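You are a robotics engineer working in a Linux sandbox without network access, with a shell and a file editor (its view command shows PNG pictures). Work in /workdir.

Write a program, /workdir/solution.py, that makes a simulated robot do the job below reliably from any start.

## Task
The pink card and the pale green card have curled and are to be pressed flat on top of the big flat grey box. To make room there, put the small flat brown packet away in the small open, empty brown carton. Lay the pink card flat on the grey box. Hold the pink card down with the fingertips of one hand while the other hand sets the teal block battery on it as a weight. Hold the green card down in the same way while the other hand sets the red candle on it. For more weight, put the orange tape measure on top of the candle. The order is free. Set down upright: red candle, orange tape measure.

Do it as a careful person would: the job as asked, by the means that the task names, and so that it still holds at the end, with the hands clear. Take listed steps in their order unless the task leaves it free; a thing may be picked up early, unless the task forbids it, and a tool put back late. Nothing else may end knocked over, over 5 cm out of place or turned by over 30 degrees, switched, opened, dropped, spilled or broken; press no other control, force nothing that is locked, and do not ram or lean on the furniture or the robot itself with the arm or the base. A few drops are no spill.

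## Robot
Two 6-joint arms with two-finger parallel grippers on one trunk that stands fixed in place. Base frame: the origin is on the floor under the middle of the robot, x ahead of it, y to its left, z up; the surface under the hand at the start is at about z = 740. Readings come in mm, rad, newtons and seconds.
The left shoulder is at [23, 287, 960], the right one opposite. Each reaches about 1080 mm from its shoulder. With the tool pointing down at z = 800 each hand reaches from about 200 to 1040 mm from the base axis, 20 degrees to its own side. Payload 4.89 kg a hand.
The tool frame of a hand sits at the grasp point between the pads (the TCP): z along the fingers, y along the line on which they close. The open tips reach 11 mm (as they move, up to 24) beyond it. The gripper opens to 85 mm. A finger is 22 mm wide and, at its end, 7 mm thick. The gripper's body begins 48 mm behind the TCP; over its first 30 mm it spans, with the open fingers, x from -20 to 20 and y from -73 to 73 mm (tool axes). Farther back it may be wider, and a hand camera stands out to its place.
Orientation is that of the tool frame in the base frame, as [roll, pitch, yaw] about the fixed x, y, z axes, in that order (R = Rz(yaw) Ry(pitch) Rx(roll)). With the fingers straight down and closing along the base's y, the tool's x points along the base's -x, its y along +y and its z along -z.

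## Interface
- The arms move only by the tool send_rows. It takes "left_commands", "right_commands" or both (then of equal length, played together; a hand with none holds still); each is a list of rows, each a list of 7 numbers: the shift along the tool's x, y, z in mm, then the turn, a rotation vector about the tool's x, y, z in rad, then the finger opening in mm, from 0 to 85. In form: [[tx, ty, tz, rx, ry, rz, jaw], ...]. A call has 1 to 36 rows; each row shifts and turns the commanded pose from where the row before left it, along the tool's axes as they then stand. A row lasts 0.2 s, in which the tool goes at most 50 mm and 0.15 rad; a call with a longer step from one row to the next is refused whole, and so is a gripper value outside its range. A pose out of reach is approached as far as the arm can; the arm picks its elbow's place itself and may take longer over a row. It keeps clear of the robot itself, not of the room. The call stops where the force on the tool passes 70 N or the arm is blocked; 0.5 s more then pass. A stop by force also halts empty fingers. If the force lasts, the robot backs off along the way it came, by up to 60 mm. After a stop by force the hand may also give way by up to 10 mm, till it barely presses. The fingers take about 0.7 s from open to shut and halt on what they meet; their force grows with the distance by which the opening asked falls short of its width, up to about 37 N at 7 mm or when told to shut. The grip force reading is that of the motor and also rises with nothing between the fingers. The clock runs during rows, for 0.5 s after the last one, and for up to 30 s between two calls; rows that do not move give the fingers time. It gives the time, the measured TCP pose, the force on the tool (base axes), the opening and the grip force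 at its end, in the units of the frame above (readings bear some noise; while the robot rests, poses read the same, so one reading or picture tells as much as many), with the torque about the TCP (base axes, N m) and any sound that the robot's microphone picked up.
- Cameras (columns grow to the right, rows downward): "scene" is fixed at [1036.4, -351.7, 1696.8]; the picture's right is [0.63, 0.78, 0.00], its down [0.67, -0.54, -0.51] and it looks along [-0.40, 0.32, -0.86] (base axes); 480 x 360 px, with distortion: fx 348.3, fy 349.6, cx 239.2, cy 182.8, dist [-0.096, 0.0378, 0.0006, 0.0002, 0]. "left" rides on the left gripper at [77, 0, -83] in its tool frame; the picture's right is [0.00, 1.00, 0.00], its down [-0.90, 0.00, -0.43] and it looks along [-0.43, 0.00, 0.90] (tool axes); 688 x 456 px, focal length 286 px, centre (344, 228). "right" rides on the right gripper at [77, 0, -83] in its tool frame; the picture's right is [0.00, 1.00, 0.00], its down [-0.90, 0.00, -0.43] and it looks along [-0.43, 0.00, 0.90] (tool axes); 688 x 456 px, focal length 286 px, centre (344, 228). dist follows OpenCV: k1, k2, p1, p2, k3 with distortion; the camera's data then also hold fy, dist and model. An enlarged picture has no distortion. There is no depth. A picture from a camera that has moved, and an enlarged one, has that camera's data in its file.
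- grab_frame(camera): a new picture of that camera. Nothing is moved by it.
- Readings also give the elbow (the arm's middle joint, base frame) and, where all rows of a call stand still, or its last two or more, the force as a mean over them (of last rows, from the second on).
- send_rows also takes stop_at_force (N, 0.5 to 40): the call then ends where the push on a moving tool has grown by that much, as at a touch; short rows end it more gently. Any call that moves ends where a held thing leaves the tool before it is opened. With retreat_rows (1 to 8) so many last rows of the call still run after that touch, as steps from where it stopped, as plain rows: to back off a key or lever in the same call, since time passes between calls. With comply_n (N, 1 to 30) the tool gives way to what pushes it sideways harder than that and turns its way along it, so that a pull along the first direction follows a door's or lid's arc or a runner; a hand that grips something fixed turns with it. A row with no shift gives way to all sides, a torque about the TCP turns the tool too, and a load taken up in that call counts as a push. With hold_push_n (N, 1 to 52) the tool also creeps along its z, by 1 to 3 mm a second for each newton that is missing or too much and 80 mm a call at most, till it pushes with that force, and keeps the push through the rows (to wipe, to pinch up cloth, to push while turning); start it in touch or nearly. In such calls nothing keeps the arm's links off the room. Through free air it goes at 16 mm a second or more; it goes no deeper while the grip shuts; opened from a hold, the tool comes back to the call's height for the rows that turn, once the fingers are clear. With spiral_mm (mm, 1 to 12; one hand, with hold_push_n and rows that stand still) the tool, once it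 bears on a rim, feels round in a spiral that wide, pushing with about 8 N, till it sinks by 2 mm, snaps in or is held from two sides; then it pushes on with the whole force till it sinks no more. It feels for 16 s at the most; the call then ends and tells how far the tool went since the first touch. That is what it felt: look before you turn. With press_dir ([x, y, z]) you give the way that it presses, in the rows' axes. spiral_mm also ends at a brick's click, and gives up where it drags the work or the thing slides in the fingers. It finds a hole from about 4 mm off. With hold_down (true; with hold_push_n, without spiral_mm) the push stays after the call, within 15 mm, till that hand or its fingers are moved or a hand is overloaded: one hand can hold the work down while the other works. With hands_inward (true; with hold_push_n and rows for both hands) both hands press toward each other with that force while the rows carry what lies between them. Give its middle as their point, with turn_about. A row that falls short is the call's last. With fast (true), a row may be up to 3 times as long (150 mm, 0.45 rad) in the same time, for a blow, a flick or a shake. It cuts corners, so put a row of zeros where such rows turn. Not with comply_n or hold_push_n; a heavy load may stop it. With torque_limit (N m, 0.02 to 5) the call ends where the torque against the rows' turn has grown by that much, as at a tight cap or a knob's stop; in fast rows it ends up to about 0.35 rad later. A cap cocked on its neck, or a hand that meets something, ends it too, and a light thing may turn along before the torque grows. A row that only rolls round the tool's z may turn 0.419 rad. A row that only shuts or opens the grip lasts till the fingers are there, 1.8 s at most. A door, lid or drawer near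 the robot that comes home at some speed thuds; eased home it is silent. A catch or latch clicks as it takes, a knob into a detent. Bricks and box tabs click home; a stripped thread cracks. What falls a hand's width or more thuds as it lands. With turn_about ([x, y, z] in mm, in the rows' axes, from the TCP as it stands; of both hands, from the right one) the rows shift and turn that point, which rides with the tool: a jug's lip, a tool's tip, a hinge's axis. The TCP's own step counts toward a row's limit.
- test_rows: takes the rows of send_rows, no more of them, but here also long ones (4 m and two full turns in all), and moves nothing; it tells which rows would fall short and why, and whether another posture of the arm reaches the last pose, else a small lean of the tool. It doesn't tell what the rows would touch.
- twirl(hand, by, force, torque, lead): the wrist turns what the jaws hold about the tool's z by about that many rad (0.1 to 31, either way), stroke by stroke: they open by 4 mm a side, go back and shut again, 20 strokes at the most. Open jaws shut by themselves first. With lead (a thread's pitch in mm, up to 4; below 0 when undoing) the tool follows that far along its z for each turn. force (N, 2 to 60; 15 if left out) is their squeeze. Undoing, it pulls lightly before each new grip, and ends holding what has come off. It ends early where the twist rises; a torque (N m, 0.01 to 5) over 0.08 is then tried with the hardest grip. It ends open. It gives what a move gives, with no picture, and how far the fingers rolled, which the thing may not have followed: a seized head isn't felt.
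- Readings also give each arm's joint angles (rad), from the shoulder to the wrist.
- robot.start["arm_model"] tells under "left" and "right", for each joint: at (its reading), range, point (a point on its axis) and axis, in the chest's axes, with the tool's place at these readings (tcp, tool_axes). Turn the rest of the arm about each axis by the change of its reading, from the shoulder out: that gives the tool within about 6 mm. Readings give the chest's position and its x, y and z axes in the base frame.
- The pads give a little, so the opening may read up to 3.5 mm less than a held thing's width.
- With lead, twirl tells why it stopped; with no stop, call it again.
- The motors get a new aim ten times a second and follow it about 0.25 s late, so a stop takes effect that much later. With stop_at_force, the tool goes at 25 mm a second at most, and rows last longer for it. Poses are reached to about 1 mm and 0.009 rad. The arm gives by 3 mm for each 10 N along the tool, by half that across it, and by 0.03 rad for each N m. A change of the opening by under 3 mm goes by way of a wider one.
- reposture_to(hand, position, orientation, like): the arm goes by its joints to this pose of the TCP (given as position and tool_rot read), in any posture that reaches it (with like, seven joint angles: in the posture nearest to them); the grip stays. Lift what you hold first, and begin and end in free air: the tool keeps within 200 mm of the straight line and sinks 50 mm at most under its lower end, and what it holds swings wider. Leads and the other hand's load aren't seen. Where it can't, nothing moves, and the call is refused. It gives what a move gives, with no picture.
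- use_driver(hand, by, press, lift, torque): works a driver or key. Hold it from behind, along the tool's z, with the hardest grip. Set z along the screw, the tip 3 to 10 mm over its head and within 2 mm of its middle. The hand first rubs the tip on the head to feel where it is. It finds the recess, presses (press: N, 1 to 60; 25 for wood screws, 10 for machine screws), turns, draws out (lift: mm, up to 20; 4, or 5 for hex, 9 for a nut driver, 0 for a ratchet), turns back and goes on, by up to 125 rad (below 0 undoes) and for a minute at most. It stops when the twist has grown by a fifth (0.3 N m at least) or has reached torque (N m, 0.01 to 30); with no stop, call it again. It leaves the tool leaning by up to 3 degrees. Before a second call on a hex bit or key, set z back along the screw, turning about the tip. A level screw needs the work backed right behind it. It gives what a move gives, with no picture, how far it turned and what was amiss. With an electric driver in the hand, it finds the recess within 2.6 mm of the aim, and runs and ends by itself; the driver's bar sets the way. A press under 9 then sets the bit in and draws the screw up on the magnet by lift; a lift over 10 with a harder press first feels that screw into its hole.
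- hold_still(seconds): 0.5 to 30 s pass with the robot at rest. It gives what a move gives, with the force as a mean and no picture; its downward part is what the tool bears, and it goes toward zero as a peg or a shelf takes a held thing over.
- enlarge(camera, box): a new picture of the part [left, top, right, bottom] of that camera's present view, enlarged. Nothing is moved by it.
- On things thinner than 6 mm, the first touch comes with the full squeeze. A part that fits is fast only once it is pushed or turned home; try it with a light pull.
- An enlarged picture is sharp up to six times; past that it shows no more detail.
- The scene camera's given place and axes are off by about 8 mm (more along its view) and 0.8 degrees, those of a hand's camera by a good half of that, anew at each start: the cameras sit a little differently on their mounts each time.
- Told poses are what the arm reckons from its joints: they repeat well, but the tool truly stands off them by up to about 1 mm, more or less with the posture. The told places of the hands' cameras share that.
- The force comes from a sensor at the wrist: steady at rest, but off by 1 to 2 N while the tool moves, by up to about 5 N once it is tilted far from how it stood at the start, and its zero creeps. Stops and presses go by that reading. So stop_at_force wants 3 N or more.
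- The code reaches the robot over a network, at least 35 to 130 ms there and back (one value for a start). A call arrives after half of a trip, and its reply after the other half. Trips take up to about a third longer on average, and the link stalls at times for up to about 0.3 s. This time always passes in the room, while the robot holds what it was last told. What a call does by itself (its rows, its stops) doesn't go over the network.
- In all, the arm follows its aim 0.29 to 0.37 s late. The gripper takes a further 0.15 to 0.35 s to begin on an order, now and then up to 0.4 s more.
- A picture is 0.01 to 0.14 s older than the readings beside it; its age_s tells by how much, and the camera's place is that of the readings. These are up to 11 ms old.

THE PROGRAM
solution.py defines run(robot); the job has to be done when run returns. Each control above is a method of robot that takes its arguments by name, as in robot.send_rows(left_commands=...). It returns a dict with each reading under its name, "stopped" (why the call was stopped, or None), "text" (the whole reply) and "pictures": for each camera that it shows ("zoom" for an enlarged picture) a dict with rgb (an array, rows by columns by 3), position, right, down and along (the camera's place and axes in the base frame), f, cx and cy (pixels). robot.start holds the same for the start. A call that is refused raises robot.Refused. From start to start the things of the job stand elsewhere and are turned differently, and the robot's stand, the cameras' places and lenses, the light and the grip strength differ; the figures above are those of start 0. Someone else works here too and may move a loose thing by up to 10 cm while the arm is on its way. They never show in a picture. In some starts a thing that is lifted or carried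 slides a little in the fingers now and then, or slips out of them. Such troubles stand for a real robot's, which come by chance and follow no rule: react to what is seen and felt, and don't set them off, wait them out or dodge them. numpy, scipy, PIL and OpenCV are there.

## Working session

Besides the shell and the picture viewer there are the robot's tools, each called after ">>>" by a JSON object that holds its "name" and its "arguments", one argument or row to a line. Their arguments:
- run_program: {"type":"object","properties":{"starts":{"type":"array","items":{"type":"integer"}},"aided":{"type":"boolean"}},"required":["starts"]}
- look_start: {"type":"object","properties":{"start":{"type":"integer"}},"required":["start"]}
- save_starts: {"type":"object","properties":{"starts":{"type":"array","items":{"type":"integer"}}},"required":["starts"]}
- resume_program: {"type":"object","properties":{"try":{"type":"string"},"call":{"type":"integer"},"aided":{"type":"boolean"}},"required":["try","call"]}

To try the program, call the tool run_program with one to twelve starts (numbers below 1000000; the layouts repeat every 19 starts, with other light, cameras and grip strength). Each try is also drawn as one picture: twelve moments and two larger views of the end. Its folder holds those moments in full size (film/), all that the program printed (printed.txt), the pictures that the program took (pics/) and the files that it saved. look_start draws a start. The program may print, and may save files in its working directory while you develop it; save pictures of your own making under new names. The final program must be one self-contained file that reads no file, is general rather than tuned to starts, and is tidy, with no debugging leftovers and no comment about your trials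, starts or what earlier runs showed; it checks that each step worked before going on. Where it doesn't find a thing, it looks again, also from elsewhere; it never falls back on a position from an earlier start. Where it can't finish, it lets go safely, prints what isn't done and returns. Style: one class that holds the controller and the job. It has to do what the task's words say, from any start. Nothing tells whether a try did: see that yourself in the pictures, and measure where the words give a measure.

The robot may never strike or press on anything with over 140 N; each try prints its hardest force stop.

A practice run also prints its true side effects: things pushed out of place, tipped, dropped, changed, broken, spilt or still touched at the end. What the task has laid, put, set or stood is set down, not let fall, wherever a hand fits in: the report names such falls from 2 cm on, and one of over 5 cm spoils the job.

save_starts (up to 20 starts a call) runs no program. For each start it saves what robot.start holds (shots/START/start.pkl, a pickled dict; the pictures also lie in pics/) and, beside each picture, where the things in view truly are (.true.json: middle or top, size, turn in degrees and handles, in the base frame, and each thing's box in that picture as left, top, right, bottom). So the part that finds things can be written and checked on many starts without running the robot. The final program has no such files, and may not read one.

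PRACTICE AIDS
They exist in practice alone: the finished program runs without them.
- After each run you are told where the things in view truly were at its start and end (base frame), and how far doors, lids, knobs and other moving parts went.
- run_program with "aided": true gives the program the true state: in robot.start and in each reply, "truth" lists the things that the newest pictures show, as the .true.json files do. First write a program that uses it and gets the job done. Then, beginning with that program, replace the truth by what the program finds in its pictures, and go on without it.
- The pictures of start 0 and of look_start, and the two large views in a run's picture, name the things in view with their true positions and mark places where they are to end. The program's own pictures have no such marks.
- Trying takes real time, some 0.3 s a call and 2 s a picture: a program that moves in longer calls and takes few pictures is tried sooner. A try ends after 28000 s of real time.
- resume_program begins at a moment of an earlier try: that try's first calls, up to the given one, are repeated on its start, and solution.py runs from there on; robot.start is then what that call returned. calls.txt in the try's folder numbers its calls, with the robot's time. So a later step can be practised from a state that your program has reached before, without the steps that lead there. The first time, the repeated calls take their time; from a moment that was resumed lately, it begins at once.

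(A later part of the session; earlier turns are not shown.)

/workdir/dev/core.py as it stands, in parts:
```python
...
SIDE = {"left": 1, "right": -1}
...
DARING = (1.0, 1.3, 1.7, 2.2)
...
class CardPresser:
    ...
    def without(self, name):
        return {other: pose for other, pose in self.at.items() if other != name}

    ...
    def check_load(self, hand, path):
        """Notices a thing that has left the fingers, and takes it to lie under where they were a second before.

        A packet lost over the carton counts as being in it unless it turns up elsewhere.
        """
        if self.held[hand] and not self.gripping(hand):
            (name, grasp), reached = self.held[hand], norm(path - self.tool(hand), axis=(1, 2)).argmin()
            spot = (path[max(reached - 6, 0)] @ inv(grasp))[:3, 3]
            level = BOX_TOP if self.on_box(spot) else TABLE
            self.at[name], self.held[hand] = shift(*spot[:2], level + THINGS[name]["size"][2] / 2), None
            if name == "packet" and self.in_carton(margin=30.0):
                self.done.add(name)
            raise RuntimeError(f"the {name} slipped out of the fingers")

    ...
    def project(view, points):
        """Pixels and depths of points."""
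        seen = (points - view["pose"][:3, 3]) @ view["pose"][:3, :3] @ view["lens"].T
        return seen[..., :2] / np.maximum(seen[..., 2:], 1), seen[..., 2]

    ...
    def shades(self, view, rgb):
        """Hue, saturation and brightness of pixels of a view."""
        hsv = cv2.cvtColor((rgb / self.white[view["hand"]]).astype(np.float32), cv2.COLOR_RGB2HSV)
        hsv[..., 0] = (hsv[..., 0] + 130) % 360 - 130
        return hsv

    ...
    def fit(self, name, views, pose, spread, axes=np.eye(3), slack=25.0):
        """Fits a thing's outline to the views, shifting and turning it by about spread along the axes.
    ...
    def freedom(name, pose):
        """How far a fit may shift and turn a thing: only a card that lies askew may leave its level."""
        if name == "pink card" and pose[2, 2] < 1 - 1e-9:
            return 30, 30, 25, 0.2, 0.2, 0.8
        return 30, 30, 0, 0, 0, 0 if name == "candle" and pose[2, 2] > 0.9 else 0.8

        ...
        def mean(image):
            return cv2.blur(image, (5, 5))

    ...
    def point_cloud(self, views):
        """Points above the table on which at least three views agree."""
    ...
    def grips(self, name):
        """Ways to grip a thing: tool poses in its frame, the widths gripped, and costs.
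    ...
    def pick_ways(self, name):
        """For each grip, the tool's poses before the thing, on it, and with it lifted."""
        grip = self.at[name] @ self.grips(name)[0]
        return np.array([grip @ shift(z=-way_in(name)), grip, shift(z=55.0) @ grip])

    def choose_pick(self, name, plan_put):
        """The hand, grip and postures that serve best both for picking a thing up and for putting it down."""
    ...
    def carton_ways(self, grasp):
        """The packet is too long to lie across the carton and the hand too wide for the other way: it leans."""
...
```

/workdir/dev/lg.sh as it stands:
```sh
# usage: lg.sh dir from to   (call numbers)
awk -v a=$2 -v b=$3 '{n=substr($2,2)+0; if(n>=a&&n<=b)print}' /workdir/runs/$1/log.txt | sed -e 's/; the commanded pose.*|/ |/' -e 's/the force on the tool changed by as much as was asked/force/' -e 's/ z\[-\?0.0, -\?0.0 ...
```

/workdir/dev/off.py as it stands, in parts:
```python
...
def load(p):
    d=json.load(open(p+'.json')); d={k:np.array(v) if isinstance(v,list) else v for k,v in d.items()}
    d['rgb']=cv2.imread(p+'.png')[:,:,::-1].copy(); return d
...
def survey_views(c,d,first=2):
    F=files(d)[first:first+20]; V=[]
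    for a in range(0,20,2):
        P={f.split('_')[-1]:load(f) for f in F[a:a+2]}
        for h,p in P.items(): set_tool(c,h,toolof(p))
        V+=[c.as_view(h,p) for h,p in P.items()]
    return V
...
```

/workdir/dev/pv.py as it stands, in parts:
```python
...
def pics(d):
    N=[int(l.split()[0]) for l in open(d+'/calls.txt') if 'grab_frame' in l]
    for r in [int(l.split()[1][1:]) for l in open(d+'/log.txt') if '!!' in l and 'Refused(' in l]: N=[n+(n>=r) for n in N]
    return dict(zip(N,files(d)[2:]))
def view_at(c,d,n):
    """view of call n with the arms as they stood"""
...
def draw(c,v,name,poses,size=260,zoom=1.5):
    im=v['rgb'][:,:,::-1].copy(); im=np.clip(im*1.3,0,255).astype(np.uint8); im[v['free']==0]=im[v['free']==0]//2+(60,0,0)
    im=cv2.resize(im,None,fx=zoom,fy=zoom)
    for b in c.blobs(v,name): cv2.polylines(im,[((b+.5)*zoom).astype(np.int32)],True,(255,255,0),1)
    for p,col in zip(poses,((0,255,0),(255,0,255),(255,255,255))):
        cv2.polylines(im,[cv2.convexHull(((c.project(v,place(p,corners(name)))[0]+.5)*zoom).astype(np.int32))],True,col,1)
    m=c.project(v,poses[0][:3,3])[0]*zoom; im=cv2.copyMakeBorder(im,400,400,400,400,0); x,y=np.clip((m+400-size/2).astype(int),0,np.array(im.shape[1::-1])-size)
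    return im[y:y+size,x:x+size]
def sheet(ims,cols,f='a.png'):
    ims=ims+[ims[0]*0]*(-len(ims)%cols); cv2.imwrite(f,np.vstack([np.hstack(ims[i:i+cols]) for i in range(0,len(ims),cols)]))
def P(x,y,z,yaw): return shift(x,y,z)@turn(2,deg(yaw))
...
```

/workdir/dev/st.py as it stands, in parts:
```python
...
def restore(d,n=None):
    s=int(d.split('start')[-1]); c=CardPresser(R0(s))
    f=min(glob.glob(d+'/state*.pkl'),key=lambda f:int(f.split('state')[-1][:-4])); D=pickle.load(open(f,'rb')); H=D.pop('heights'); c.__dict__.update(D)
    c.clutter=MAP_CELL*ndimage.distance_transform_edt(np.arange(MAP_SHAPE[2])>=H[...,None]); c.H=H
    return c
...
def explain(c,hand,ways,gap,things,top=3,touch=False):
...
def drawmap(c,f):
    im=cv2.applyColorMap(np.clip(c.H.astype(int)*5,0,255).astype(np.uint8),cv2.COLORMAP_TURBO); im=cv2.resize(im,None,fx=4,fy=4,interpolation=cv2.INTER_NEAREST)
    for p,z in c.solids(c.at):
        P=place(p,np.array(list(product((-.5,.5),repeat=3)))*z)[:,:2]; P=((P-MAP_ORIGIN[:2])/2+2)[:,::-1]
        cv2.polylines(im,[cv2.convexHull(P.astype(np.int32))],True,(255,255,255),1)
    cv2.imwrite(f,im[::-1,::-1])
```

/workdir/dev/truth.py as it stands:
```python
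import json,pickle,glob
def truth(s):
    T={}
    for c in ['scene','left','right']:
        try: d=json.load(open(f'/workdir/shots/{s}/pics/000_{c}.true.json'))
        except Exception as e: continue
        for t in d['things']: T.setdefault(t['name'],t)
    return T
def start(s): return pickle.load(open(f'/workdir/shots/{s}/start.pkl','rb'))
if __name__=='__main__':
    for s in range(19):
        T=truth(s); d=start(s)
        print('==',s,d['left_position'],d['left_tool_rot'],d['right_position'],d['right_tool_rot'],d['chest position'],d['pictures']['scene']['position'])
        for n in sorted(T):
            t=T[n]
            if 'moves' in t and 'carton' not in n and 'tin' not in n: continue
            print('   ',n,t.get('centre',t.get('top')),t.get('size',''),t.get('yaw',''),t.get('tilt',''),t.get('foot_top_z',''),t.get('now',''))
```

View /workdir/runs/013_start82/film.png

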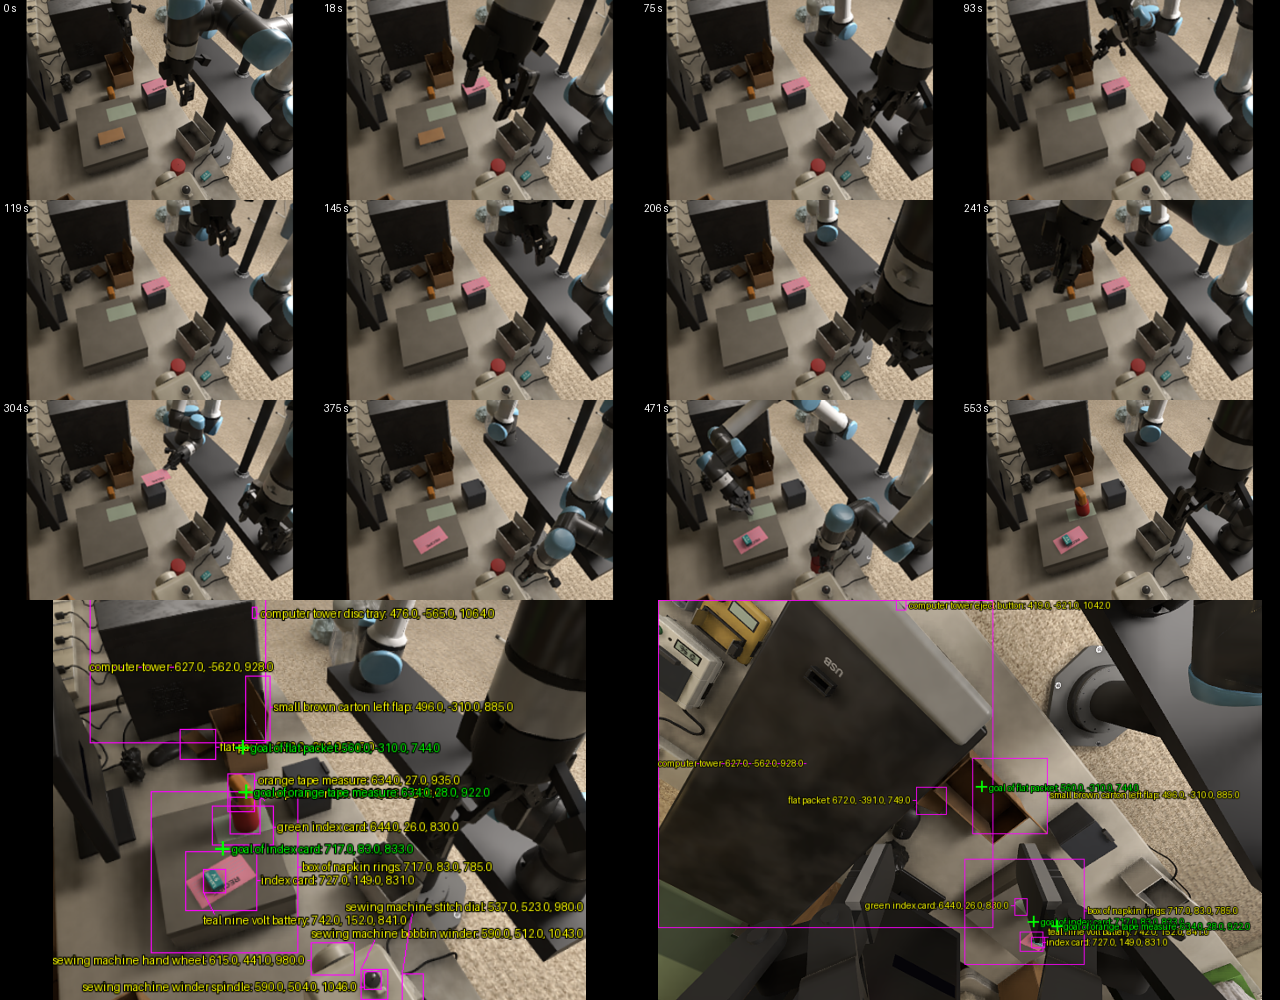

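```bash
cd /workdir/dev; cat > q82.py <<'E'
from pv import *
d='../runs/013_start82'; c=restore(d); p=P(672,-391,749,-71)
ims=[]
for n in [44,46,48,50,55,58,61,64,67,70,73,76]:
    if n not in pics(d): n+=1
    v=view_at(c,d,n)
    if v['hand']=='left': v=view_at(c,d,n+1)
    px=c.project(v,p[:3,3])[0]
    ims.append(draw(c,v,'packet',[p],300))
    if 0<px[0]<688 and 0<px[1]<456:
        x,y=px.astype(int); rgb=v['rgb'][y-2:y+3,x-2:x+3].reshape(-1,3).mean(0)
        print(n,v['hand'],px,rgb,c.shades(v,rgb[None,None]),c.fit('packet',[v],p,c.freedom('packet',p))[0])
sheet(ims,4)
print(c.white)
E
python3 q82.py
```

```text
48 right [289.57 216.03] [45.92 30.44 14.92] [[[32.02  0.59  0.32]]] 0.3231867269897571
50 right [258.48 154.05] [52.64 37.92 23.48] [[[30.86  0.44  0.37]]] 0.0
55 right [280.36 272.28] [44.84 29.76 14.56] [[[32.12  0.59  0.31]]] 0.29055124651343095
58 right [278.96 263.96] [46.44 30.76 14.8 ] [[[32.33  0.6   0.32]]] 0.248545460899671
61 right [360.82 264.89] [43.12 29.   13.64] [[[33.58  0.6   0.3 ]]] 0.23524585856775967
64 right [362.23 254.24] [44.72 29.52 14.48] [[[31.78  0.59  0.31]]] 0.27568507945879894
67 right [432.05 202.58] [37.68 34.   28.88] [[[35.53  0.03  0.26]]] 0.01706777830884777
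70 right [429.05  67.69] [33.6  30.72 25.44] [[[60.03  0.04  0.23]]] -0.047953192670189805
76 right [347.47  13.64] [42.64 27.52 13.72] [[[30.28  0.59  0.3 ]]] 0.24885495127668053
{'left': array([133.74, 121.61, 104.32]), 'right': array([143.96, 131.62, 113.99])}
```

View /workdir/dev/a.png

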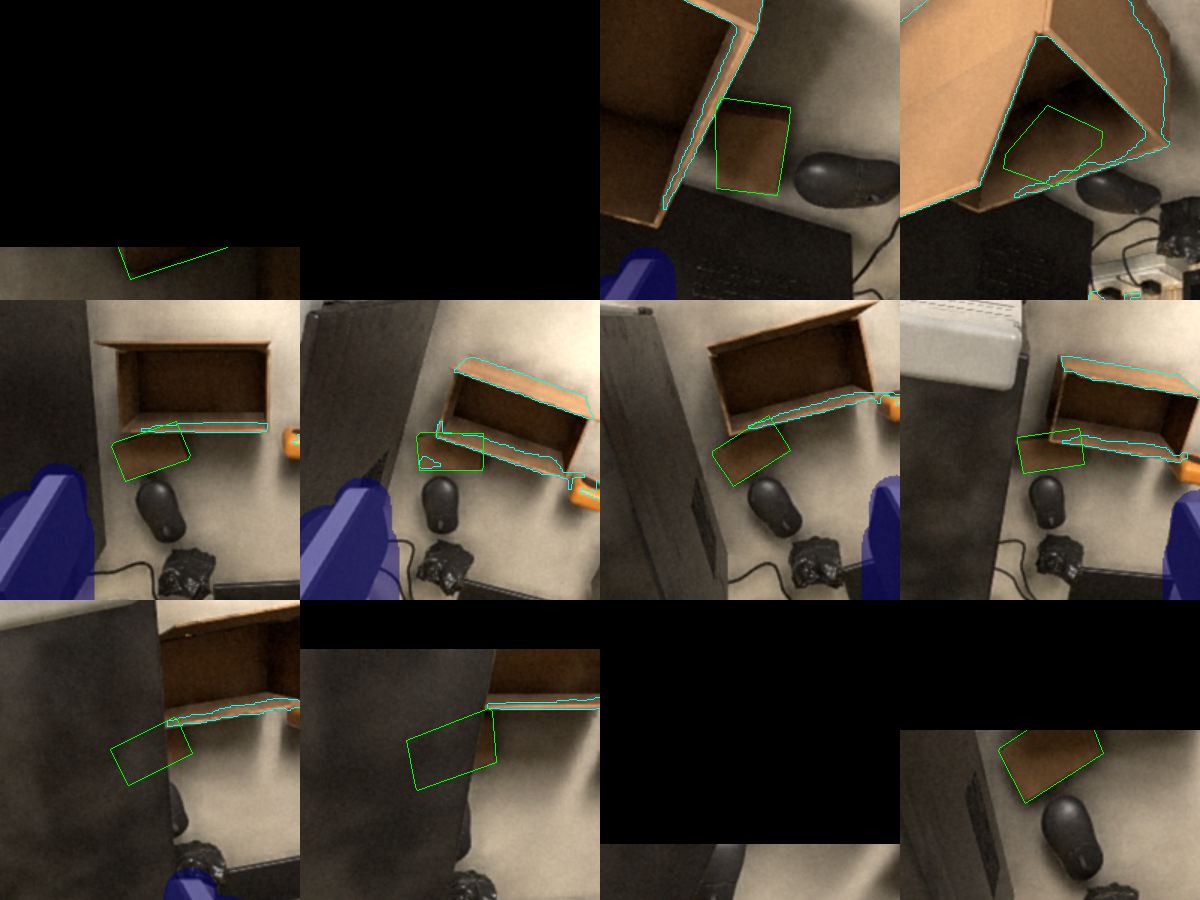

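```bash
cd /workdir; grep -H slipped runs/*/printed.txt | sed -e 's/runs\///' -e 's/\/printed.txt:the//' -e 's/ out of the fingers//' | tr '\n' ';'; echo; ls runs | wc -l; cd dev; cat > q82b.py <<'E'
from pv import *
d='../runs/013_start82'; c=restore(d); p=P(672,-391,749,-71)
c.at['packet']=p
for c.daring in DARING:
    print(c.daring,c.choose_pick('packet',partial(c.plan_put,'packet',c.carton_ways)))
for h in SIDE: explain(c,h,c.pick_ways('packet'),72,c.without('packet'))
drawmap(c,'a.png')
E
python3 q82b.py
```

```text
008_start25 tape measure slipped;008_start27 battery slipped;008_start33 tape measure slipped;008_start37 candle slipped;008_start37 tape measure slipped;010_start41 packet slipped;010_start49 tape measure slipped;011_start58 battery slipped;011_start61 packet slipped;011_start64 candle slipped;011_start70 packet slipped;011_start70 battery slipped;011_start70 battery slipped;013_start82 packet slipped;013_start91 packet slipped;013_start91 battery slipped;013_start94 tape measure slipped;013_start94 tape measure slipped;
70
1.0 None
1.3 None
1.7 None
2.2 None
left 1 9 t30 y-71 cu step 1 q[0.71 1.28 0.68 2.43 1.32 2.68] slack 0.38 risk 75.70 clutter#-2 65@[ 541. -174.  922.   46.] known#21 -10@[ 617. -366.  796.   10.]
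left 1 3 t30 y-71    step 1 q[ 0.71  1.28  0.68  2.43  1.32 -0.47] slack 0.65 risk 97.75 clutter#-2 65@[ 541. -174.  922.   46.] known#7 -18@[ 622. -246.  805.   23.]
left 1 8 t40 y-71 cu step 1 q[0.69 1.26 0.84 2.72 1.23 2.71] slack 0.35 risk 119.33 clutter#-2 20@[ 536. -148.  881.   46.] known#21 -12@[ 615. -360.  794.   10.]
left -1 none in reach
right 1 9 t30 y-71 cu step 1 q[ 0.07  0.67  1.91  2.73  2.08 -1.87] slack 0.42 risk 75.90 clutter#-5 21@[ 533. -397.  960.   46.] known#13 -10@[ 617. -366.  796.   10.]
right 1 3 t30 y-71    step 1 q[0.07 0.67 1.91 2.73 2.08 1.28] slack 0.42 risk 97.87 clutter#-5 21@[ 533. -397.  960.   46.] known#7 -18@[ 622. -246.  805.   23.]
right 1 7 t50 y-71 cu step 1 q[ 0.19  0.8   1.89  2.86  2.43 -1.79] slack 0.07 risk 99.29 clutter#-2 60@[ 485. -202.  899.   46.] known#5 -17@[ 624. -306.  812.   24.]
right -1 9 t30 y-71 cu step 1 q[ 0.07  0.95  1.21 -0.84 -2.08  1.28] slack 0.32 risk 75.70 clutter#-5 29@[ 731. -382.  989.   46.] known#13 -10@[ 617. -366.  796.   10.]
right -1 7 t50 y-71 cu step 1 q[ 0.19  1.03  1.2  -0.74 -2.43  1.35] slack 0.07 risk 94.77 clutter#-12 69@[ 417. -344. 1178.   60.] known#5 -17@[ 624. -306.  812.   24.]
right -1 3 t30 y-71    step 1 q[ 0.07  0.95  1.21 -0.84 -2.08 -1.87] slack 0.32 risk 97.75 clutter#-5 29@[ 731. -382.  989.   46.] known#7 -18@[ 622. -246.  805.   23.]
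```

```bash
cd /workdir/dev; cat ../runs/013_start89/printed.txt; bash lg.sh 013_start89 34 400 160 | grep -v -e '=set_jaw' | head -150
```

```text
there is no clear way to do the next step
there is no clear way to do the next step
there is no clear way to do the next step
the pink card was not under the fingertips
The job is done.
#34 =travel left <[827.5, 55.9, 986.5] y-60 z[-0, 0, -1]> gap 85.0 q[0.28 0.96 0.55 1.5 1.57 2.38]
#35 =track packet True <[852.1, 9.3, 839] y96> [0.38]
#36 =travel left <[845.7, 13.1, 974.7] y150 z[0.36, -0.21, -0.91]> gap 85.0 q[ 0.3 0.79 1.05 2.27 1.48 -0.2 ]
#37 =track packet True <[851.7, 10.8, 839] y96> [0.43]
#38 =travel right <[742.4, -51.7, 1035] y-150 z[0.61, 0.36, -0.71]> gap 85.0 q[ 0.26 0.45 1.68 2.89 1.39 -0.19]
#39 =track packet True <[851.6, 10.9, 839] y96> [0.43]
#40 =travel left <[852.5, 199.5, 1099.1] y90 z[0, -0.71, -0.71]> gap 85.0 q[-0.11 0.75 0.79 1.44 0.79 -1.72]
#41 =track packet True <[851.9, 10.9, 839] y96> [0.81]
#41 stow_packet
#41 take packet .
#41 !! take RuntimeError('there is no clear way to do the next step') 
#41 work_on packet . 2
#41 find packet
#42 =travel left <[851.4, 27.7, 993.4] y90 z[-0, -0.42, -0.91]> gap 85.0 q[ 0.19 0.93 0.67 1.68 1.15 -1.36]
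#43 =track packet True <[853.5, 11, 839] y96> [0.38]
#44 =travel left <[828.2, 54.2, 966.3] y-60 z[0, -0.01, -1]> gap 85.0 q[0.28 0.96 0.6 1.56 1.57 2.38]
#45 =track packet True <[852.8, 10.2, 839] y96> [0.72]
#46 =travel right <[744.4, -53.1, 1034] y-150 z[0.61, 0.35, -0.71]> gap 85.0 q[ 0.26 0.45 1.67 2.89 1.38 -0.19]
#47 =track packet True <[852.6, 10.5, 839] y96> [0.73]
#48 =travel left <[688.4, 103.9, 1098.7] y150 z[0.61, -0.35, -0.71]> gap 85.0 q[ 0.2 0.22 1.81 2.79 1.34 -0.24]
#49 =track packet True <[852.5, 10.7, 839] y96> [0.79]
#49 stow_packet
#49 take packet .
#49 !! take RuntimeError('there is no clear way to do the next step') 
#49 work_on packet . 3
#49 look_round
#50 =travel left <[598.9, 183.6, 1290.3] y-180 z[-0.26, -0, -0.97]> gap 85.0 q[0.16 0.52 0.46 0.72 1.52 0.16]
#51 =travel right <[618.5, -273.9, 1289.5] y180 z[-0.25, 0, -0.97]> gap 85.0 q[0.02 0.47 0.54 0.76 1.56 0.02]
#81 understand 20v
#81 =understand packet<[853.6, 11.7, 839] y96> pink card<[633.7, -101.9, 857.2] y-1 z[0.06, -0.11, 0.99]> green card<[979.2, -44, 830.5] y97> battery<[618.2, 36
#81 find packet
#82 =travel left <[827.7, 53.4, 986.4] y-60 z[-0.01, -0, -1]> gap 85.0 q[0.29 0.97 0.53 1.49 1.57 2.38]
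#83 =track packet True <[853, 10.2, 839] y96> [0.39]
#83 make_way left [[0.4 0.85 0.93 2.19 1.73 0.36]]
#85 =travel right <[844.8, 10.2, 975.8] y180 z[0.42, -0, -0.91]> gap 85.0 q[0.4 0.86 0.93 2.19 1.74 0.36]
#86 =track packet True <[852.8, 10.6, 839] y96> [0.41]
#87 =travel left <[854, 138, 1037.1] y90 z[0, -0.7, -0.71]> gap 85.0 q[-0.03 0.79 0.91 1.67 0.79 -1.61]
#88 =track packet True <[852.8, 10.7, 839] y96> [0.80]
#89 =travel right <[852.2, -178.8, 1097.9] y-90 z[0, 0.71, -0.71]> gap 85.0 q[-0.08 0.76 0.8 1.48 0.79 -1.68]
#90 =track packet True <[853, 10.9, 839] y97> [1.18]
#90 stow_packet
#90 take packet .
#91 =travel right <[860, -48.1, 897.7] y97 z[-0.06, 0.5, -0.86]> gap 85.0 q[0.14 1. 0.79 1.8 1.04 1.59]
#93 =track packet True <[852.6, 10.5, 839] y96> [0.79]
#97 carry right . .
#100 =travel right <[752.8, -372, 958.3] y-10 z[-0.39, -0.38, -0.84]> gap 60.1 q[ 0.01 0.81 0.88 1.26 1.96 -2.96]
#101 =track_carton <[758, -358, 840] y90>
#101 =settle 4.47
#104 stop: stopped in row 11 (right hand): force | []
#104 =touch_down 0.42 right <[750.7, -367.7, 833.4] y-10 z[-0.39, -0.37, -0.84]> gap 60.1
#107 =track_carton <[758, -358, 840] y90>
#107 work_on pink card . 0
#107 lay_card
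#107 find pink card
#108 =travel right <[591, -77.6, 1005.7] y-30 z[0, -0, -1]> gap 85.0 q[ 0.36 0.34 1.52 1.86 1.57 -2.26]
#109 =track pink card True <[633.6, -100, 858.9] y-0 z[0.06, -0.06, 1]> [0.40]
#109 make_way right [[ 0.43 0.55 1.35 2.09 1.18 -1.1 ]]
#111 =travel left <[634, -92.3, 994.2] y90 z[0, -0.42, -0.91]> gap 85.0 q[ 0.43 0.55 1.35 2.1 1.18 -1.1 ]
#112 =track pink card True <[634.9, -98.5, 854.7] y0 z[0.11, 0.01, 0.99]> [0.72]
#112 take pink card . .
#112 make_way left A
#114 =travel right <[522, -136.7, 868.3] y100 z[0.98, 0.18, -0.09]> gap 25.1 q[ 0.4 0.39 2.37 1.09 -1.79 -1.54]
#115 =travel left <[667.8, -38.3, 992] y60 z[-0.36, -0.61, -0.71]> gap 85.0 q[ 0.24 0.7 1.12 1.54 0.83 -1.96]
#116 =track pink card True <[637.3, -97.8, 853.6] y1 z[0.1, 0, 0.99]> [0.40]
#116 =track pink card True <[635.4, -98.9, 853] y0 z[0.11, 0.01, 0.99]> [1.05]
#120 carry right . .
#120 make_way left A
#122 =travel right <[785.8, 36.2, 942.3] y106 z[0.88, 0.25, -0.41]> gap 2.5 q[ 0.45 0.8 1.1 -0.1 -1.73 -1.51]
#123 =travel left <[890.7, 51.9, 1031.1] y120 z[0.21, -0.37, -0.91]> gap 85.0 q[ 0.18 0.89 0.69 1.87 1.24 -0.82]
#124 =track green card True <[980.1, -43.8, 830.5] y96> [0.37]
#124 =track_box <[910.2, 19.1, 830] y6>
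#124 =check_grasp <[856.8, 72.4, 904.9] y5 z[0.4, 0.12, 0.91]> [0.12]
#130 find pink card
#130 make_way right [[ 0.3 0.89 0.7 1.59 1.57 -2.32]]
#133 =travel left <[806.2, 49.7, 977.6] y30 z[0.01, -0, -1]> gap 85.0 q[ 0.3 0.89 0.71 1.6 1.57 -2.32]
#134 =track pink card True <[847.5, 76.7, 831] y8> [0.37]
#134 work_on battery . 0
#134 weight_card battery
#134 take battery .
#135 =travel left <[616.9, 360.2, 816.9] y91 z[-0, 0, -1]> gap 51.1 q[-0.13 0.43 1.96 2.39 1.57 -1.7 ]
#137 =track battery True <[619.6, 360.1, 748.5] y90> [0.65]
#137 =settle 1.38
#143 =travel right <[793.7, 67.7, 907.7] y-167 z[0.63, 0.14, -0.77]> gap 0.0 q[0.48 0.84 1.3 2.82 1.74 0.19]
#145 =track pink card True <[847.3, 76.4, 831] y8> [0.37]
#148 stop: stopped in row 11 (right hand): force | []
#148 =touch_down -2.42 right <[793.7, 67.9, 855.3] y-167 z[0.62, 0.15, -0.77]> gap 0.0
#149 =hold_down right <[793.6, 67.9, 855] y-167 z[0.62, 0.15, -0.77]> gap 0.0
#149 carry left . . A
#151 =travel left <[858.6, 78.7, 904.2] y8 z[-0, 0, -1]> gap 26.0 q[ 0.25 1.04 0.59 1.64 1.57 -2.75]
#153 =check_grasp <[858.9, 78.2, 885.7] y8 z[-0, -0.01, 1]> [0.11]
#156 stop: stopped in row 12 (left hand): force | []
#156 =touch_down -0.08 left <[859.5, 78.1, 858.9] y8 z[0, -0, -1]> gap 26.0
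#161 =track battery True <[860, 77.6, 841.6] y8> [0.60]
#161 =track pink card True <[927.3, 90.9, 831] y8> [0.32]
#161 !! weight_card RuntimeError('the pink card was not under the fingertips') 
#161 work_on battery . 1
#161 find battery
#161 make_way right [[ 0.29 0.92 0.61 1.54 1.57 -2.33]]
#163 =travel left <[817, 52.2, 989.6] y30 z[0, 0, -1]> gap 85.0 q[ 0.29 0.92 0.61 1.54 1.57 -2.32]
#164 =track battery True <[859, 77.9, 841.6] y8> [0.65]
#164 make_way left [[ 0.4 0.93 0.79 2.15 1.52 -0.11]]
#166 =travel right <[850.7, 72.9, 977.8] y-150 z[0.37, 0.21, -0.91]> gap 85.0 q[ 0.4 0.93 0.79 2.16 1.52 -0.11]
#167 =track battery True <[858.7, 77.9, 841.6] y9> [1.27]
#167 weight_card battery
#167 take battery .
#167 make_way right A
#169 =travel left <[842.4, 75.5, 911.1] y9 z[0.26, 0.04, -0.97]> gap 51.1 q[ 0.29 0.85 1.02 2.12 1.68 -2.71]
#171 =track battery True <[858.2, 77.4, 841.6] y8> [0.95]
#175 make_way left A
#177 =travel right <[872.8, 78.7, 908.2] y-147 z[0.6, 0.38, -0.71]> gap 0.0 q[ 0.37 0.99 1.08 2.84 1.43 -0.14]
#179 =track pink card True <[928.3, 91.4, 831] y8> [0.61]
#179 =settle 1.20
#182 stop: stopped in row 10 (right hand): force | []
#182 =touch_down -0.29 right <[873.7, 79.3, 856.7] y-147 z[0.59, 0.39, -0.71]> gap 0.0
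#183 =hold_down right <[873.3, 79.2, 856.1] y-147 z[0.6, 0.39, -0.7]> gap 0.0
#183 carry left . . A
#184 =travel left <[935.8, 91.9, 905.8] y8 z[0.26, 0.04, -0.97]> gap 26.0 q[ 0.24 1.12 0.53 1.9 1.67 -2.77]
#186 =check_grasp <[939.5, 92.4, 885.4] y8> [0.35]
#189 stop: stopped in row 9 (left hand): force | []
#189 =touch_down 2.89 left <[937, 92.7, 863.8] y8 z[0.26, 0.04, -0.97]> gap 26.0
#194 =track battery True <[942.3, 93.2, 840.2] y8> [0.72]
#194 =track pink card True <[928.8, 91.7, 831] y8> [0.50]
#194 work_on candle . 0
#194 weight_card candle
#194 take candle .
#194 make_way right A
#196 =travel left <[751.8, 223.2, 845.4] y100 z[-0.1, 0.6, -0.79]> gap 85.0 q[ 0.28 0.89 1.11 1.68 2.15 -1.02]
#198 =track candle True <[744.2, 272.8, 775] y0> [0.62]
#198 =settle 1.88
#203 =travel right <[981.4, -99.1, 905.3] y-109 z[0.22, 0.67, -0.71]> gap 0.0 q[ 0.03 1.18 0.59 2.09 0.84 -1.1 ]
#205 =track green card True <[981.4, -43.8, 830.5] y96> [0.38]
#205 =settle 1.36
#208 stop: stopped in row 10 (right hand): force | []
#208 =touch_down -0.49 right <[983.8, -100, 855.5] y-108 z[0.23, 0.67, -0.71]> gap 0.0
#209 =hold_down right <[983.8, -100.3, 854.8] y-108 z[0.23, 0.67, -0.7]> gap 0.0
#209 carry left . . A
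#212 =travel left <[978.6, -30.3, 920.2] y-43 z[0.44, -0.42, -0.79]> gap 59.5 q[0.25 1.23 0.46 2.29 1.26 2.73]
#214 =check_grasp <[979.7, -32.1, 911] y-143> [0.07]
#217 stop: stopped in row 12 (left hand): force | []
#217 =touch_down -0.27 left <[979.3, -29.9, 874.9] y-44 z[0.44, -0.42, -0.79]> gap 59.5
#222 =track candle True <[981, -32.7, 865.7] y-144> [0.50]
#222 =track green card True <[981.5, -44.3, 830.5] y97> [0.44]
#222 work_on tape measure . 0
#222 top_candle
#222 take tape measure .
#222 make_way left A
#224 =travel right <[885.6, -179.9, 864.9] y-68 z[0.19, -0.46, -0.87]> gap 59.5 q[ 0.27 1.05 0.79 1.91 2.09 -1.71]
#226 =track tape measure True <[901.9, -220.4, 774] y-74> [0.38]
#230 carry right . .
#233 =travel right <[976.4, -36.5, 1004.5] y36 z[0.4, 0.3, -0.87]> gap 36.0 q[0.21 1.14 0.35 1.98 1.37 2.77]
```

```bash
cd /workdir/dev; grep understand ../runs/013_start89/log.txt | cut -c1-600; ls ../runs/013_start89/*.pkl; cat > q89.py <<'E'
from pv import *
d='../runs/013_start89'; c=restore(d)
print([(p[:3,3].round(),np.round(s)) for p,s in c.walls])
for h in SIDE: explain(c,h,c.pick_ways('packet'),72,c.without('packet'),top=1)
g=c.grips('packet')[0]
for k in (3,9):
  for h in SIDE: explain(c,h,c.carton_ways(g[k])[0],72,c.without('packet'),top=2)
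drawmap(c,'a.png')
D=pickle.load(open(d+'/state81.pkl','rb')); H=D.pop('heights'); c.__dict__.update(D); c.H=H; drawmap(c,'b.png')
print([(p[:3,3].round(),np.round(s)) for p,s in c.walls])
cv2.imwrite('a.png',np.vstack([cv2.imread('a.png')[:500],cv2.imread('b.png')[:500]]))
E
python3 q89.py
```

```text
  24.4 #33  understand 20v
  24.4 #33  =understand packet<[853.3, 11.9, 839.0] y96 z[0.0, 0.0, 1.0]> pink card<[633.2, -99.5, 857.5] y0 z[0.05, -0.05, 1.0]> green card<[978.9, -43.5, 830.5] y97 z[0.0, 0.0, 1.0]> battery<[618.3, 360.5, 748.5] y90 z[0.0, 0.0, 1.0]> candle<[742.3, 273.8, 775.0] y0 z[0.0, 0.0, 1.0]> tape measure<[900.8, -220.4, 774.0] y106 z[0.0, 0.0, 1.0]> box<[909.9, 19.6, 830.0] y6 z[0.0, 0.0, 1.0]> carton<[760.0, -360.0, 840.0] y90 z[0.0, 0.0, 1.0]>
 114.0 #81   understand 20v
 114.0 #81   =understand packet<[853.6, 11.7, 839.0] y96 z[0.0, 0.0, 1.0]> pink card<[633.7, -101.9, 857.2] y-1 z[0.06, -0.11, 0.99]> green card<[979.2, -44.0, 830.5] y97 z[0.0, 0.0, 1.0]> battery<[618.2, 360.6, 748.5] y90 z[0.0, 0.0, 1.0]> candle<[742.4, 273.4, 775.0] y0 z[0.0, 0.0, 1.0]> tape measure<[901.5, -220.7, 774.0] y-68 z[0.0, 0.0, 1.0]> box<[910.2, 19.1, 830.0] y6 z[0.0, 0.0, 1.0]> carton<[760.0, -362.0, 840.0] y90 z[0.0, 0.0, 1.0]>
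../runs/013_start89/state33.pkl
../runs/013_start89/state81.pkl
[(array([  0.,  53., -50.]), array([200.,   4., 100.])), (array([ 0., 63., 49.]), array([200.,   8., 100.])), (array([-98.,   0., -50.]), array([110.,   4., 100.])), (array([ -0., -53., -50.]), array([200.,   4., 100.])), (array([ 98.,  -0., -50.]), array([110.,   4., 100.]))]
left 1 10 t30 y-84    step 0 q[ 0.12  0.89  1.03  2.05  1.06 -1.31] slack 1.00 risk 31.64 clutter#-5 -15@[ 754.  348. 1094.   46.] known#7 94@[835. 188. 937.  23.]
left -1 none in reach
right 1 7 t50 y96 cu step 2 q[0.09 1.01 0.88 1.87 0.7  1.56] slack 0.84 risk 11283.86 clutter#3 -39@[ 867. -117.  986.   44.] known#3 202@[ 867. -117.  986.   44.]
right -1 none in reach
left 1 104 t33 y-44 cu step 2 q[ 0.67  1.34  0.42  2.33  1.52 -2.37] slack 0.39 risk 13.34 clutter#-2 62@[ 594. -169.  973.   46.] known#3 -16@[ 720. -276.  934.   44.]
left 1 125 t36 y-37 cu step 2 q[ 0.68  1.31  0.52  2.46  1.59 -2.36] slack 0.49 risk 29.01 clutter#-3 56@[ 621. -141.  972.   43.] known#3 -29@[ 707. -277.  933.   44.]
left -1 none in reach
right 1 60 t36 y-143 cu step 2 q[0.01 0.97 0.9  1.35 1.94 0.21] slack 0.56 risk 0.38 clutter#-5 46@[ 785. -428. 1082.   46.] known#7 16@[ 729. -319.  947.   23.]
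right 1 58 t32 y-153 cu step 2 q[-0.01  0.96  0.91  1.36  1.82  0.13] slack 0.68 risk 0.38 clutter#-5 38@[ 782. -436. 1090.   46.] known#7 18@[ 729. -316.  953.   23.]
right -1 98 t24 y-18 cu step 2 q[-0.02  0.9   1.02 -0.82 -1.69 -0.08] slack 0.33 risk 8.39 clutter#-5 26@[ 760. -448. 1092.   46.] known#3 -15@[ 720. -315.  941.   44.]
right -1 97 t24 y-18 cu step 2 q[-0.06  0.88  1.04 -0.8  -1.67 -0.11] slack 0.35 risk 8.40 clutter#-5 -1@[ 754. -475. 1093.   46.] known#3 -15@[ 720. -339.  941.   44.]
left 1 104 t33 y-44    step 2 q[0.67 1.34 0.42 2.33 1.52 0.77] slack 0.39 risk 13.86 clutter#-2 62@[ 594. -169.  973.   46.] known#3 -16@[ 720. -276.  934.   44.]
left 1 125 t36 y-37    step 2 q[0.68 1.31 0.52 2.46 1.59 0.78] slack 0.49 risk 29.01 clutter#-3 56@[ 621. -141.  972.   43.] known#3 -29@[ 707. -277.  933.   44.]
left -1 none in reach
right 1 60 t36 y-143    step 2 q[ 0.01  0.97  0.9   1.35  1.94 -2.93] slack 0.12 risk 0.19 clutter#-5 46@[ 785. -428. 1082.   46.] known#4 29@[ 793. -325.  890.   24.]
right 1 39 t33 y-136    step 3 q[ 0.05  0.97  0.71  1.23  1.93 -2.92] slack 0.13 risk 0.22 clutter#0 43@[ 890. -238. 1128.   46.] known#4 107@[ 818. -290.  966.   24.]
right -1 120 t32 y-27    step 2 q[-0.05  0.82  1.16 -0.64 -1.79  2.96] slack 0.09 risk 26.00 clutter#-5 9@[ 729. -465. 1091.   46.] known#3 -28@[ 707. -344.  938.   44.]
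right -1 123 t36 y-37    step 3 q[ 0.07  0.71  1.21 -0.72 -1.97  3.  ] slack 0.06 risk 118.48 clutter#-5 85@[ 704. -389. 1152.   46.] known#15 -12@[ 687. -293.  937.   10.]
[(array([  0.,  53., -50.]), array([200.,   4., 100.])), (array([ 0., 63., 49.]), array([200.,   8., 101.])), (array([-98.,   0., -50.]), array([110.,   4., 100.])), (array([ -0., -53., -50.]), array([200.,   4., 100.])), (array([ 98.,  -0., -50.]), array([110.,   4., 100.]))]
```

View /workdir/dev/a.png

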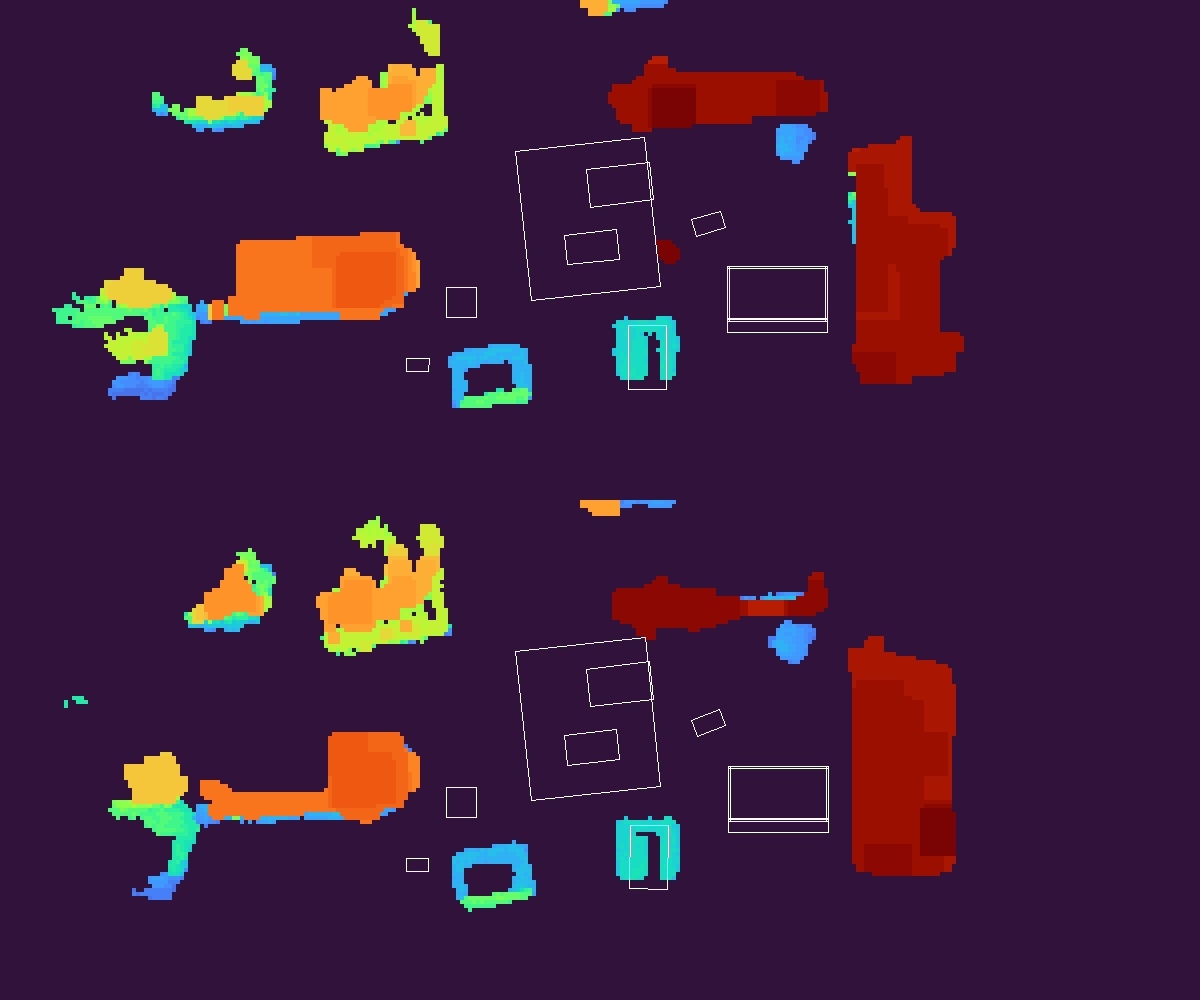

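```bash
cd /workdir/dev; cat off.py v7.py; ls -la *.pkl 2>/dev/null; ls ../runs | tr '\n' ' '
```

```text
import sys,time,glob,json,pickle; sys.path[:0]=['/workdir','/workdir/dev']
import numpy as np,cv2
import core as S
from core import *
from truth import truth,start
np.set_printoptions(precision=2,suppress=True,linewidth=200)
NAMES={'packet':'flat packet','pink card':'index card','green card':'green index card','battery':'teal nine volt battery','candle':'red pillar candle','tape measure':'orange tape measure'}
def load(p):
    d=json.load(open(p+'.json')); d={k:np.array(v) if isinstance(v,list) else v for k,v in d.items()}
    d['rgb']=cv2.imread(p+'.png')[:,:,::-1].copy(); return d
class R0:
    def __init__(s,n): s.start=start(n%19)
CAM=np.eye(4); CAM[:3]=np.array([[0,1,0],[-.9026,0,-.4306],[-.4306,0,.9026],[77.6,.4,-83]]).T
def set_tool(c,h,T,gap=85):
    c.reading[h+'_position']=T[:3,3].copy(); c.reading[h+'_tool_rot']=Rotation.from_matrix(T[:3,:3]).as_euler('xyz')
    q=c.solve(h,T); q=q if np.isfinite(q).all() else c.solve(h,T,-1)
    c.reading[h+'_joint angles']=np.insert(q,2,0); c.reading[h+'_finger_gap']=gap
def toolof(p):
    T=np.eye(4); T[:3]=np.stack([p[k] for k in ('right','down','along','position')],1); return T@inv(CAM)
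def files(d): return [f[:-4] for f in sorted(glob.glob(d+'/pics/*.png')) if 'scene' not in f and 'zoom' not in f]
def survey_views(c,d,first=2):
    F=files(d)[first:first+20]; V=[]
    for a in range(0,20,2):
        P={f.split('_')[-1]:load(f) for f in F[a:a+2]}
        for h,p in P.items(): set_tool(c,h,toolof(p))
        V+=[c.as_view(h,p) for h,p in P.items()]
    return V
def true_poses(s):
    T=truth(s%19); out={}
    for n,m in NAMES.items():
        t=T[m]; out[n]=shift(*t['centre'])@turn(2,deg(t['yaw']+(90 if n=='tape measure' else 0)))
    out['pink card']=out['pink card']@turn(1,deg(7)); out['green card'][2,3]=830.5; out['battery'][2,3]=748.5
    t=T['box of napkin rings']; out['box']=shift(*t['centre'][:2],830)@turn(2,deg(t['yaw']))
    p=out['pink card'][:3,3]; out['carton']=shift(p[0]+125,p[1]-260,840)@turn(2,np.pi/2)
    return out
def err(P,Q,sym=180):
    a=np.degrees(np.arctan2(P[1,0],P[0,0])-np.arctan2(Q[1,0],Q[0,0]))
    return '%s %.0f'%((P[:3,3]-Q[:3,3]).round(0).astype(int).tolist(),(a+90)%180-90)
def report(c,s):
    T=true_poses(s); A=dict(c.at,box=c.box,carton=c.carton)
    print(s,' | '.join(n[:5]+' '+(err(A[n],T[n]) if A.get(n) is not None else 'MISSING') for n in T), 'tilt',A['pink card'][:3,2] if 'pink card' in A else '')
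from v2 import *
# the survey of logged runs
for d in RUNS[int(sys.argv[1])::2]:
    s=int(d.split('start')[-1]); old=ctl(d); c=CardPresser(R0(s)); c.centre=old.centre
    V=survey_views(c,d); c.build_map=lambda p:None; c.point_cloud=lambda v:None; c.calibrate=lambda V:[v.update(pose=v['told']@old.mount[v['hand']]) for v in V]
    M=[]; loc=c.locate; c.locate=lambda *a,**k:(M.append(loc(*a,**k)),M[-1])[1]
    t=time.time(); c.understand(V); report(c,s); print('     %.0fs'%(time.time()-t),np.array(M),[n for n,p in c.at.items() if p[2,2]<.9])
-rw-r--r-- 1 agent agent  4046109 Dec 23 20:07 C0.pkl
-rw-r--r-- 1 agent agent  4092381 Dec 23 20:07 C1.pkl
-rw-r--r-- 1 agent agent  4149741 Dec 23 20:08 C9.pkl
-rw-r--r-- 1 agent agent  4579464 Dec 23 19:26 M1.pkl
-rw-r--r-- 1 agent agent  4486872 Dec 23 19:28 M11.pkl
-rw-r--r-- 1 agent agent  3865056 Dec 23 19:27 M13.pkl
-rw-r--r-- 1 agent agent  5050104 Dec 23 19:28 M14.pkl
-rw-r--r-- 1 agent agent  4449864 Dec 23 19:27 M16.pkl
-rw-r--r-- 1 agent agent  4978152 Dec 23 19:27 M8.pkl
-rw-r--r-- 1 agent agent  6147638 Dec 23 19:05 P11.pkl
-rw-r--r-- 1 agent agent  7173518 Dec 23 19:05 P13.pkl
-rw-r--r-- 1 agent agent  7141142 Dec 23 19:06 P14.pkl
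-rw-r--r-- 1 agent agent  6779822 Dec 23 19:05 P8.pkl
-rw-r--r-- 1 agent agent 20717080 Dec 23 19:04 V11.pkl
-rw-r--r-- 1 agent agent 20717080 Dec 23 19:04 V13.pkl
-rw-r--r-- 1 agent agent 20717080 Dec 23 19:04 V14.pkl
-rw-r--r-- 1 agent agent 20717080 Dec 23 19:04 V8.pkl
-rw-r--r-- 1 agent agent   401892 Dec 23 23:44 cases.pkl
-rw-r--r-- 1 agent agent   101550 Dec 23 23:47 grasps.pkl
-rw-r--r-- 1 agent agent  8155143 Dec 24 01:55 lab.pkl
-rw-r--r-- 1 agent agent  5765798 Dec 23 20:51 raw_005_start0.pkl
-rw-r--r-- 1 agent agent  5807330 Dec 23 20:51 raw_005_start9.pkl
-rw-r--r-- 1 agent agent  5155058 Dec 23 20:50 raw_006_start1.pkl
-rw-r--r-- 1 agent agent  4964690 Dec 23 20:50 raw_006_start11.pkl
-rw-r--r-- 1 agent agent  6445370 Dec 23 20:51 raw_006_start13.pkl
-rw-r--r-- 1 agent agent  5676878 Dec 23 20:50 raw_006_start2.pkl
-rw-r--r-- 1 agent agent  5120606 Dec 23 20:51 raw_006_start3.pkl
-rw-r--r-- 1 agent agent  5305634 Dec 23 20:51 raw_006_start4.pkl
-rw-r--r-- 1 agent agent  5824886 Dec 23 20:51 raw_006_start5.pkl
-rw-r--r-- 1 agent agent  6014918 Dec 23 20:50 raw_006_start8.pkl
-rw-r--r-- 1 agent agent  1046552 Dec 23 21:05 self.pkl
002_start0 003_start11 003_start13 003_start14 003_start8 004_start1 004_start13 004_start16 005_start0 005_start1 005_start9 006_start1 006_start11 006_start13 006_start2 006_start3 006_start4 006_start5 006_start8 007_start2 008_start23 008_start25 008_start26 008_start27 008_start29 008_start30 008_start31 008_start33 008_start34 008_start35 008_start36 008_start37 009_start34 010_start38 010_start39 010_start40 010_start41 010_start43 010_start45 010_start46 010_start47 010_start49 010_start51 010_start52 010_start54 011_start58 011_start59 011_start61 011_start62 011_start64 011_start65 011_start66 011_start68 011_start69 011_start70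 011_start71 011_start73 012_start70 013_start76 013_start79 013_start81 013_start82 013_start84 013_start86 013_start87 013_start89 013_start91 013_start92 013_start93 013_start94 
```

```bash
cd /workdir/dev; mkdir -p clouds; cat > mkclouds.py <<'E'
from st import *
R=sorted(glob.glob('../runs/008_*')+glob.glob('../runs/01[013]_*'))
for d in R[int(sys.argv[1])::2]:
    c=restore(d); V=survey_views(c,d)
    pickle.dump(c.point_cloud(V).astype(np.float32),open('clouds/'+d.split('/')[-1]+'.pkl','wb'))
E
export OMP_NUM_THREADS=1; time (python3 mkclouds.py 0 & python3 mkclouds.py 1; wait); ls clouds | wc -l
```

```text
48
real	6m16.218s
user	12m17.709s
sys	0m6.861s
```

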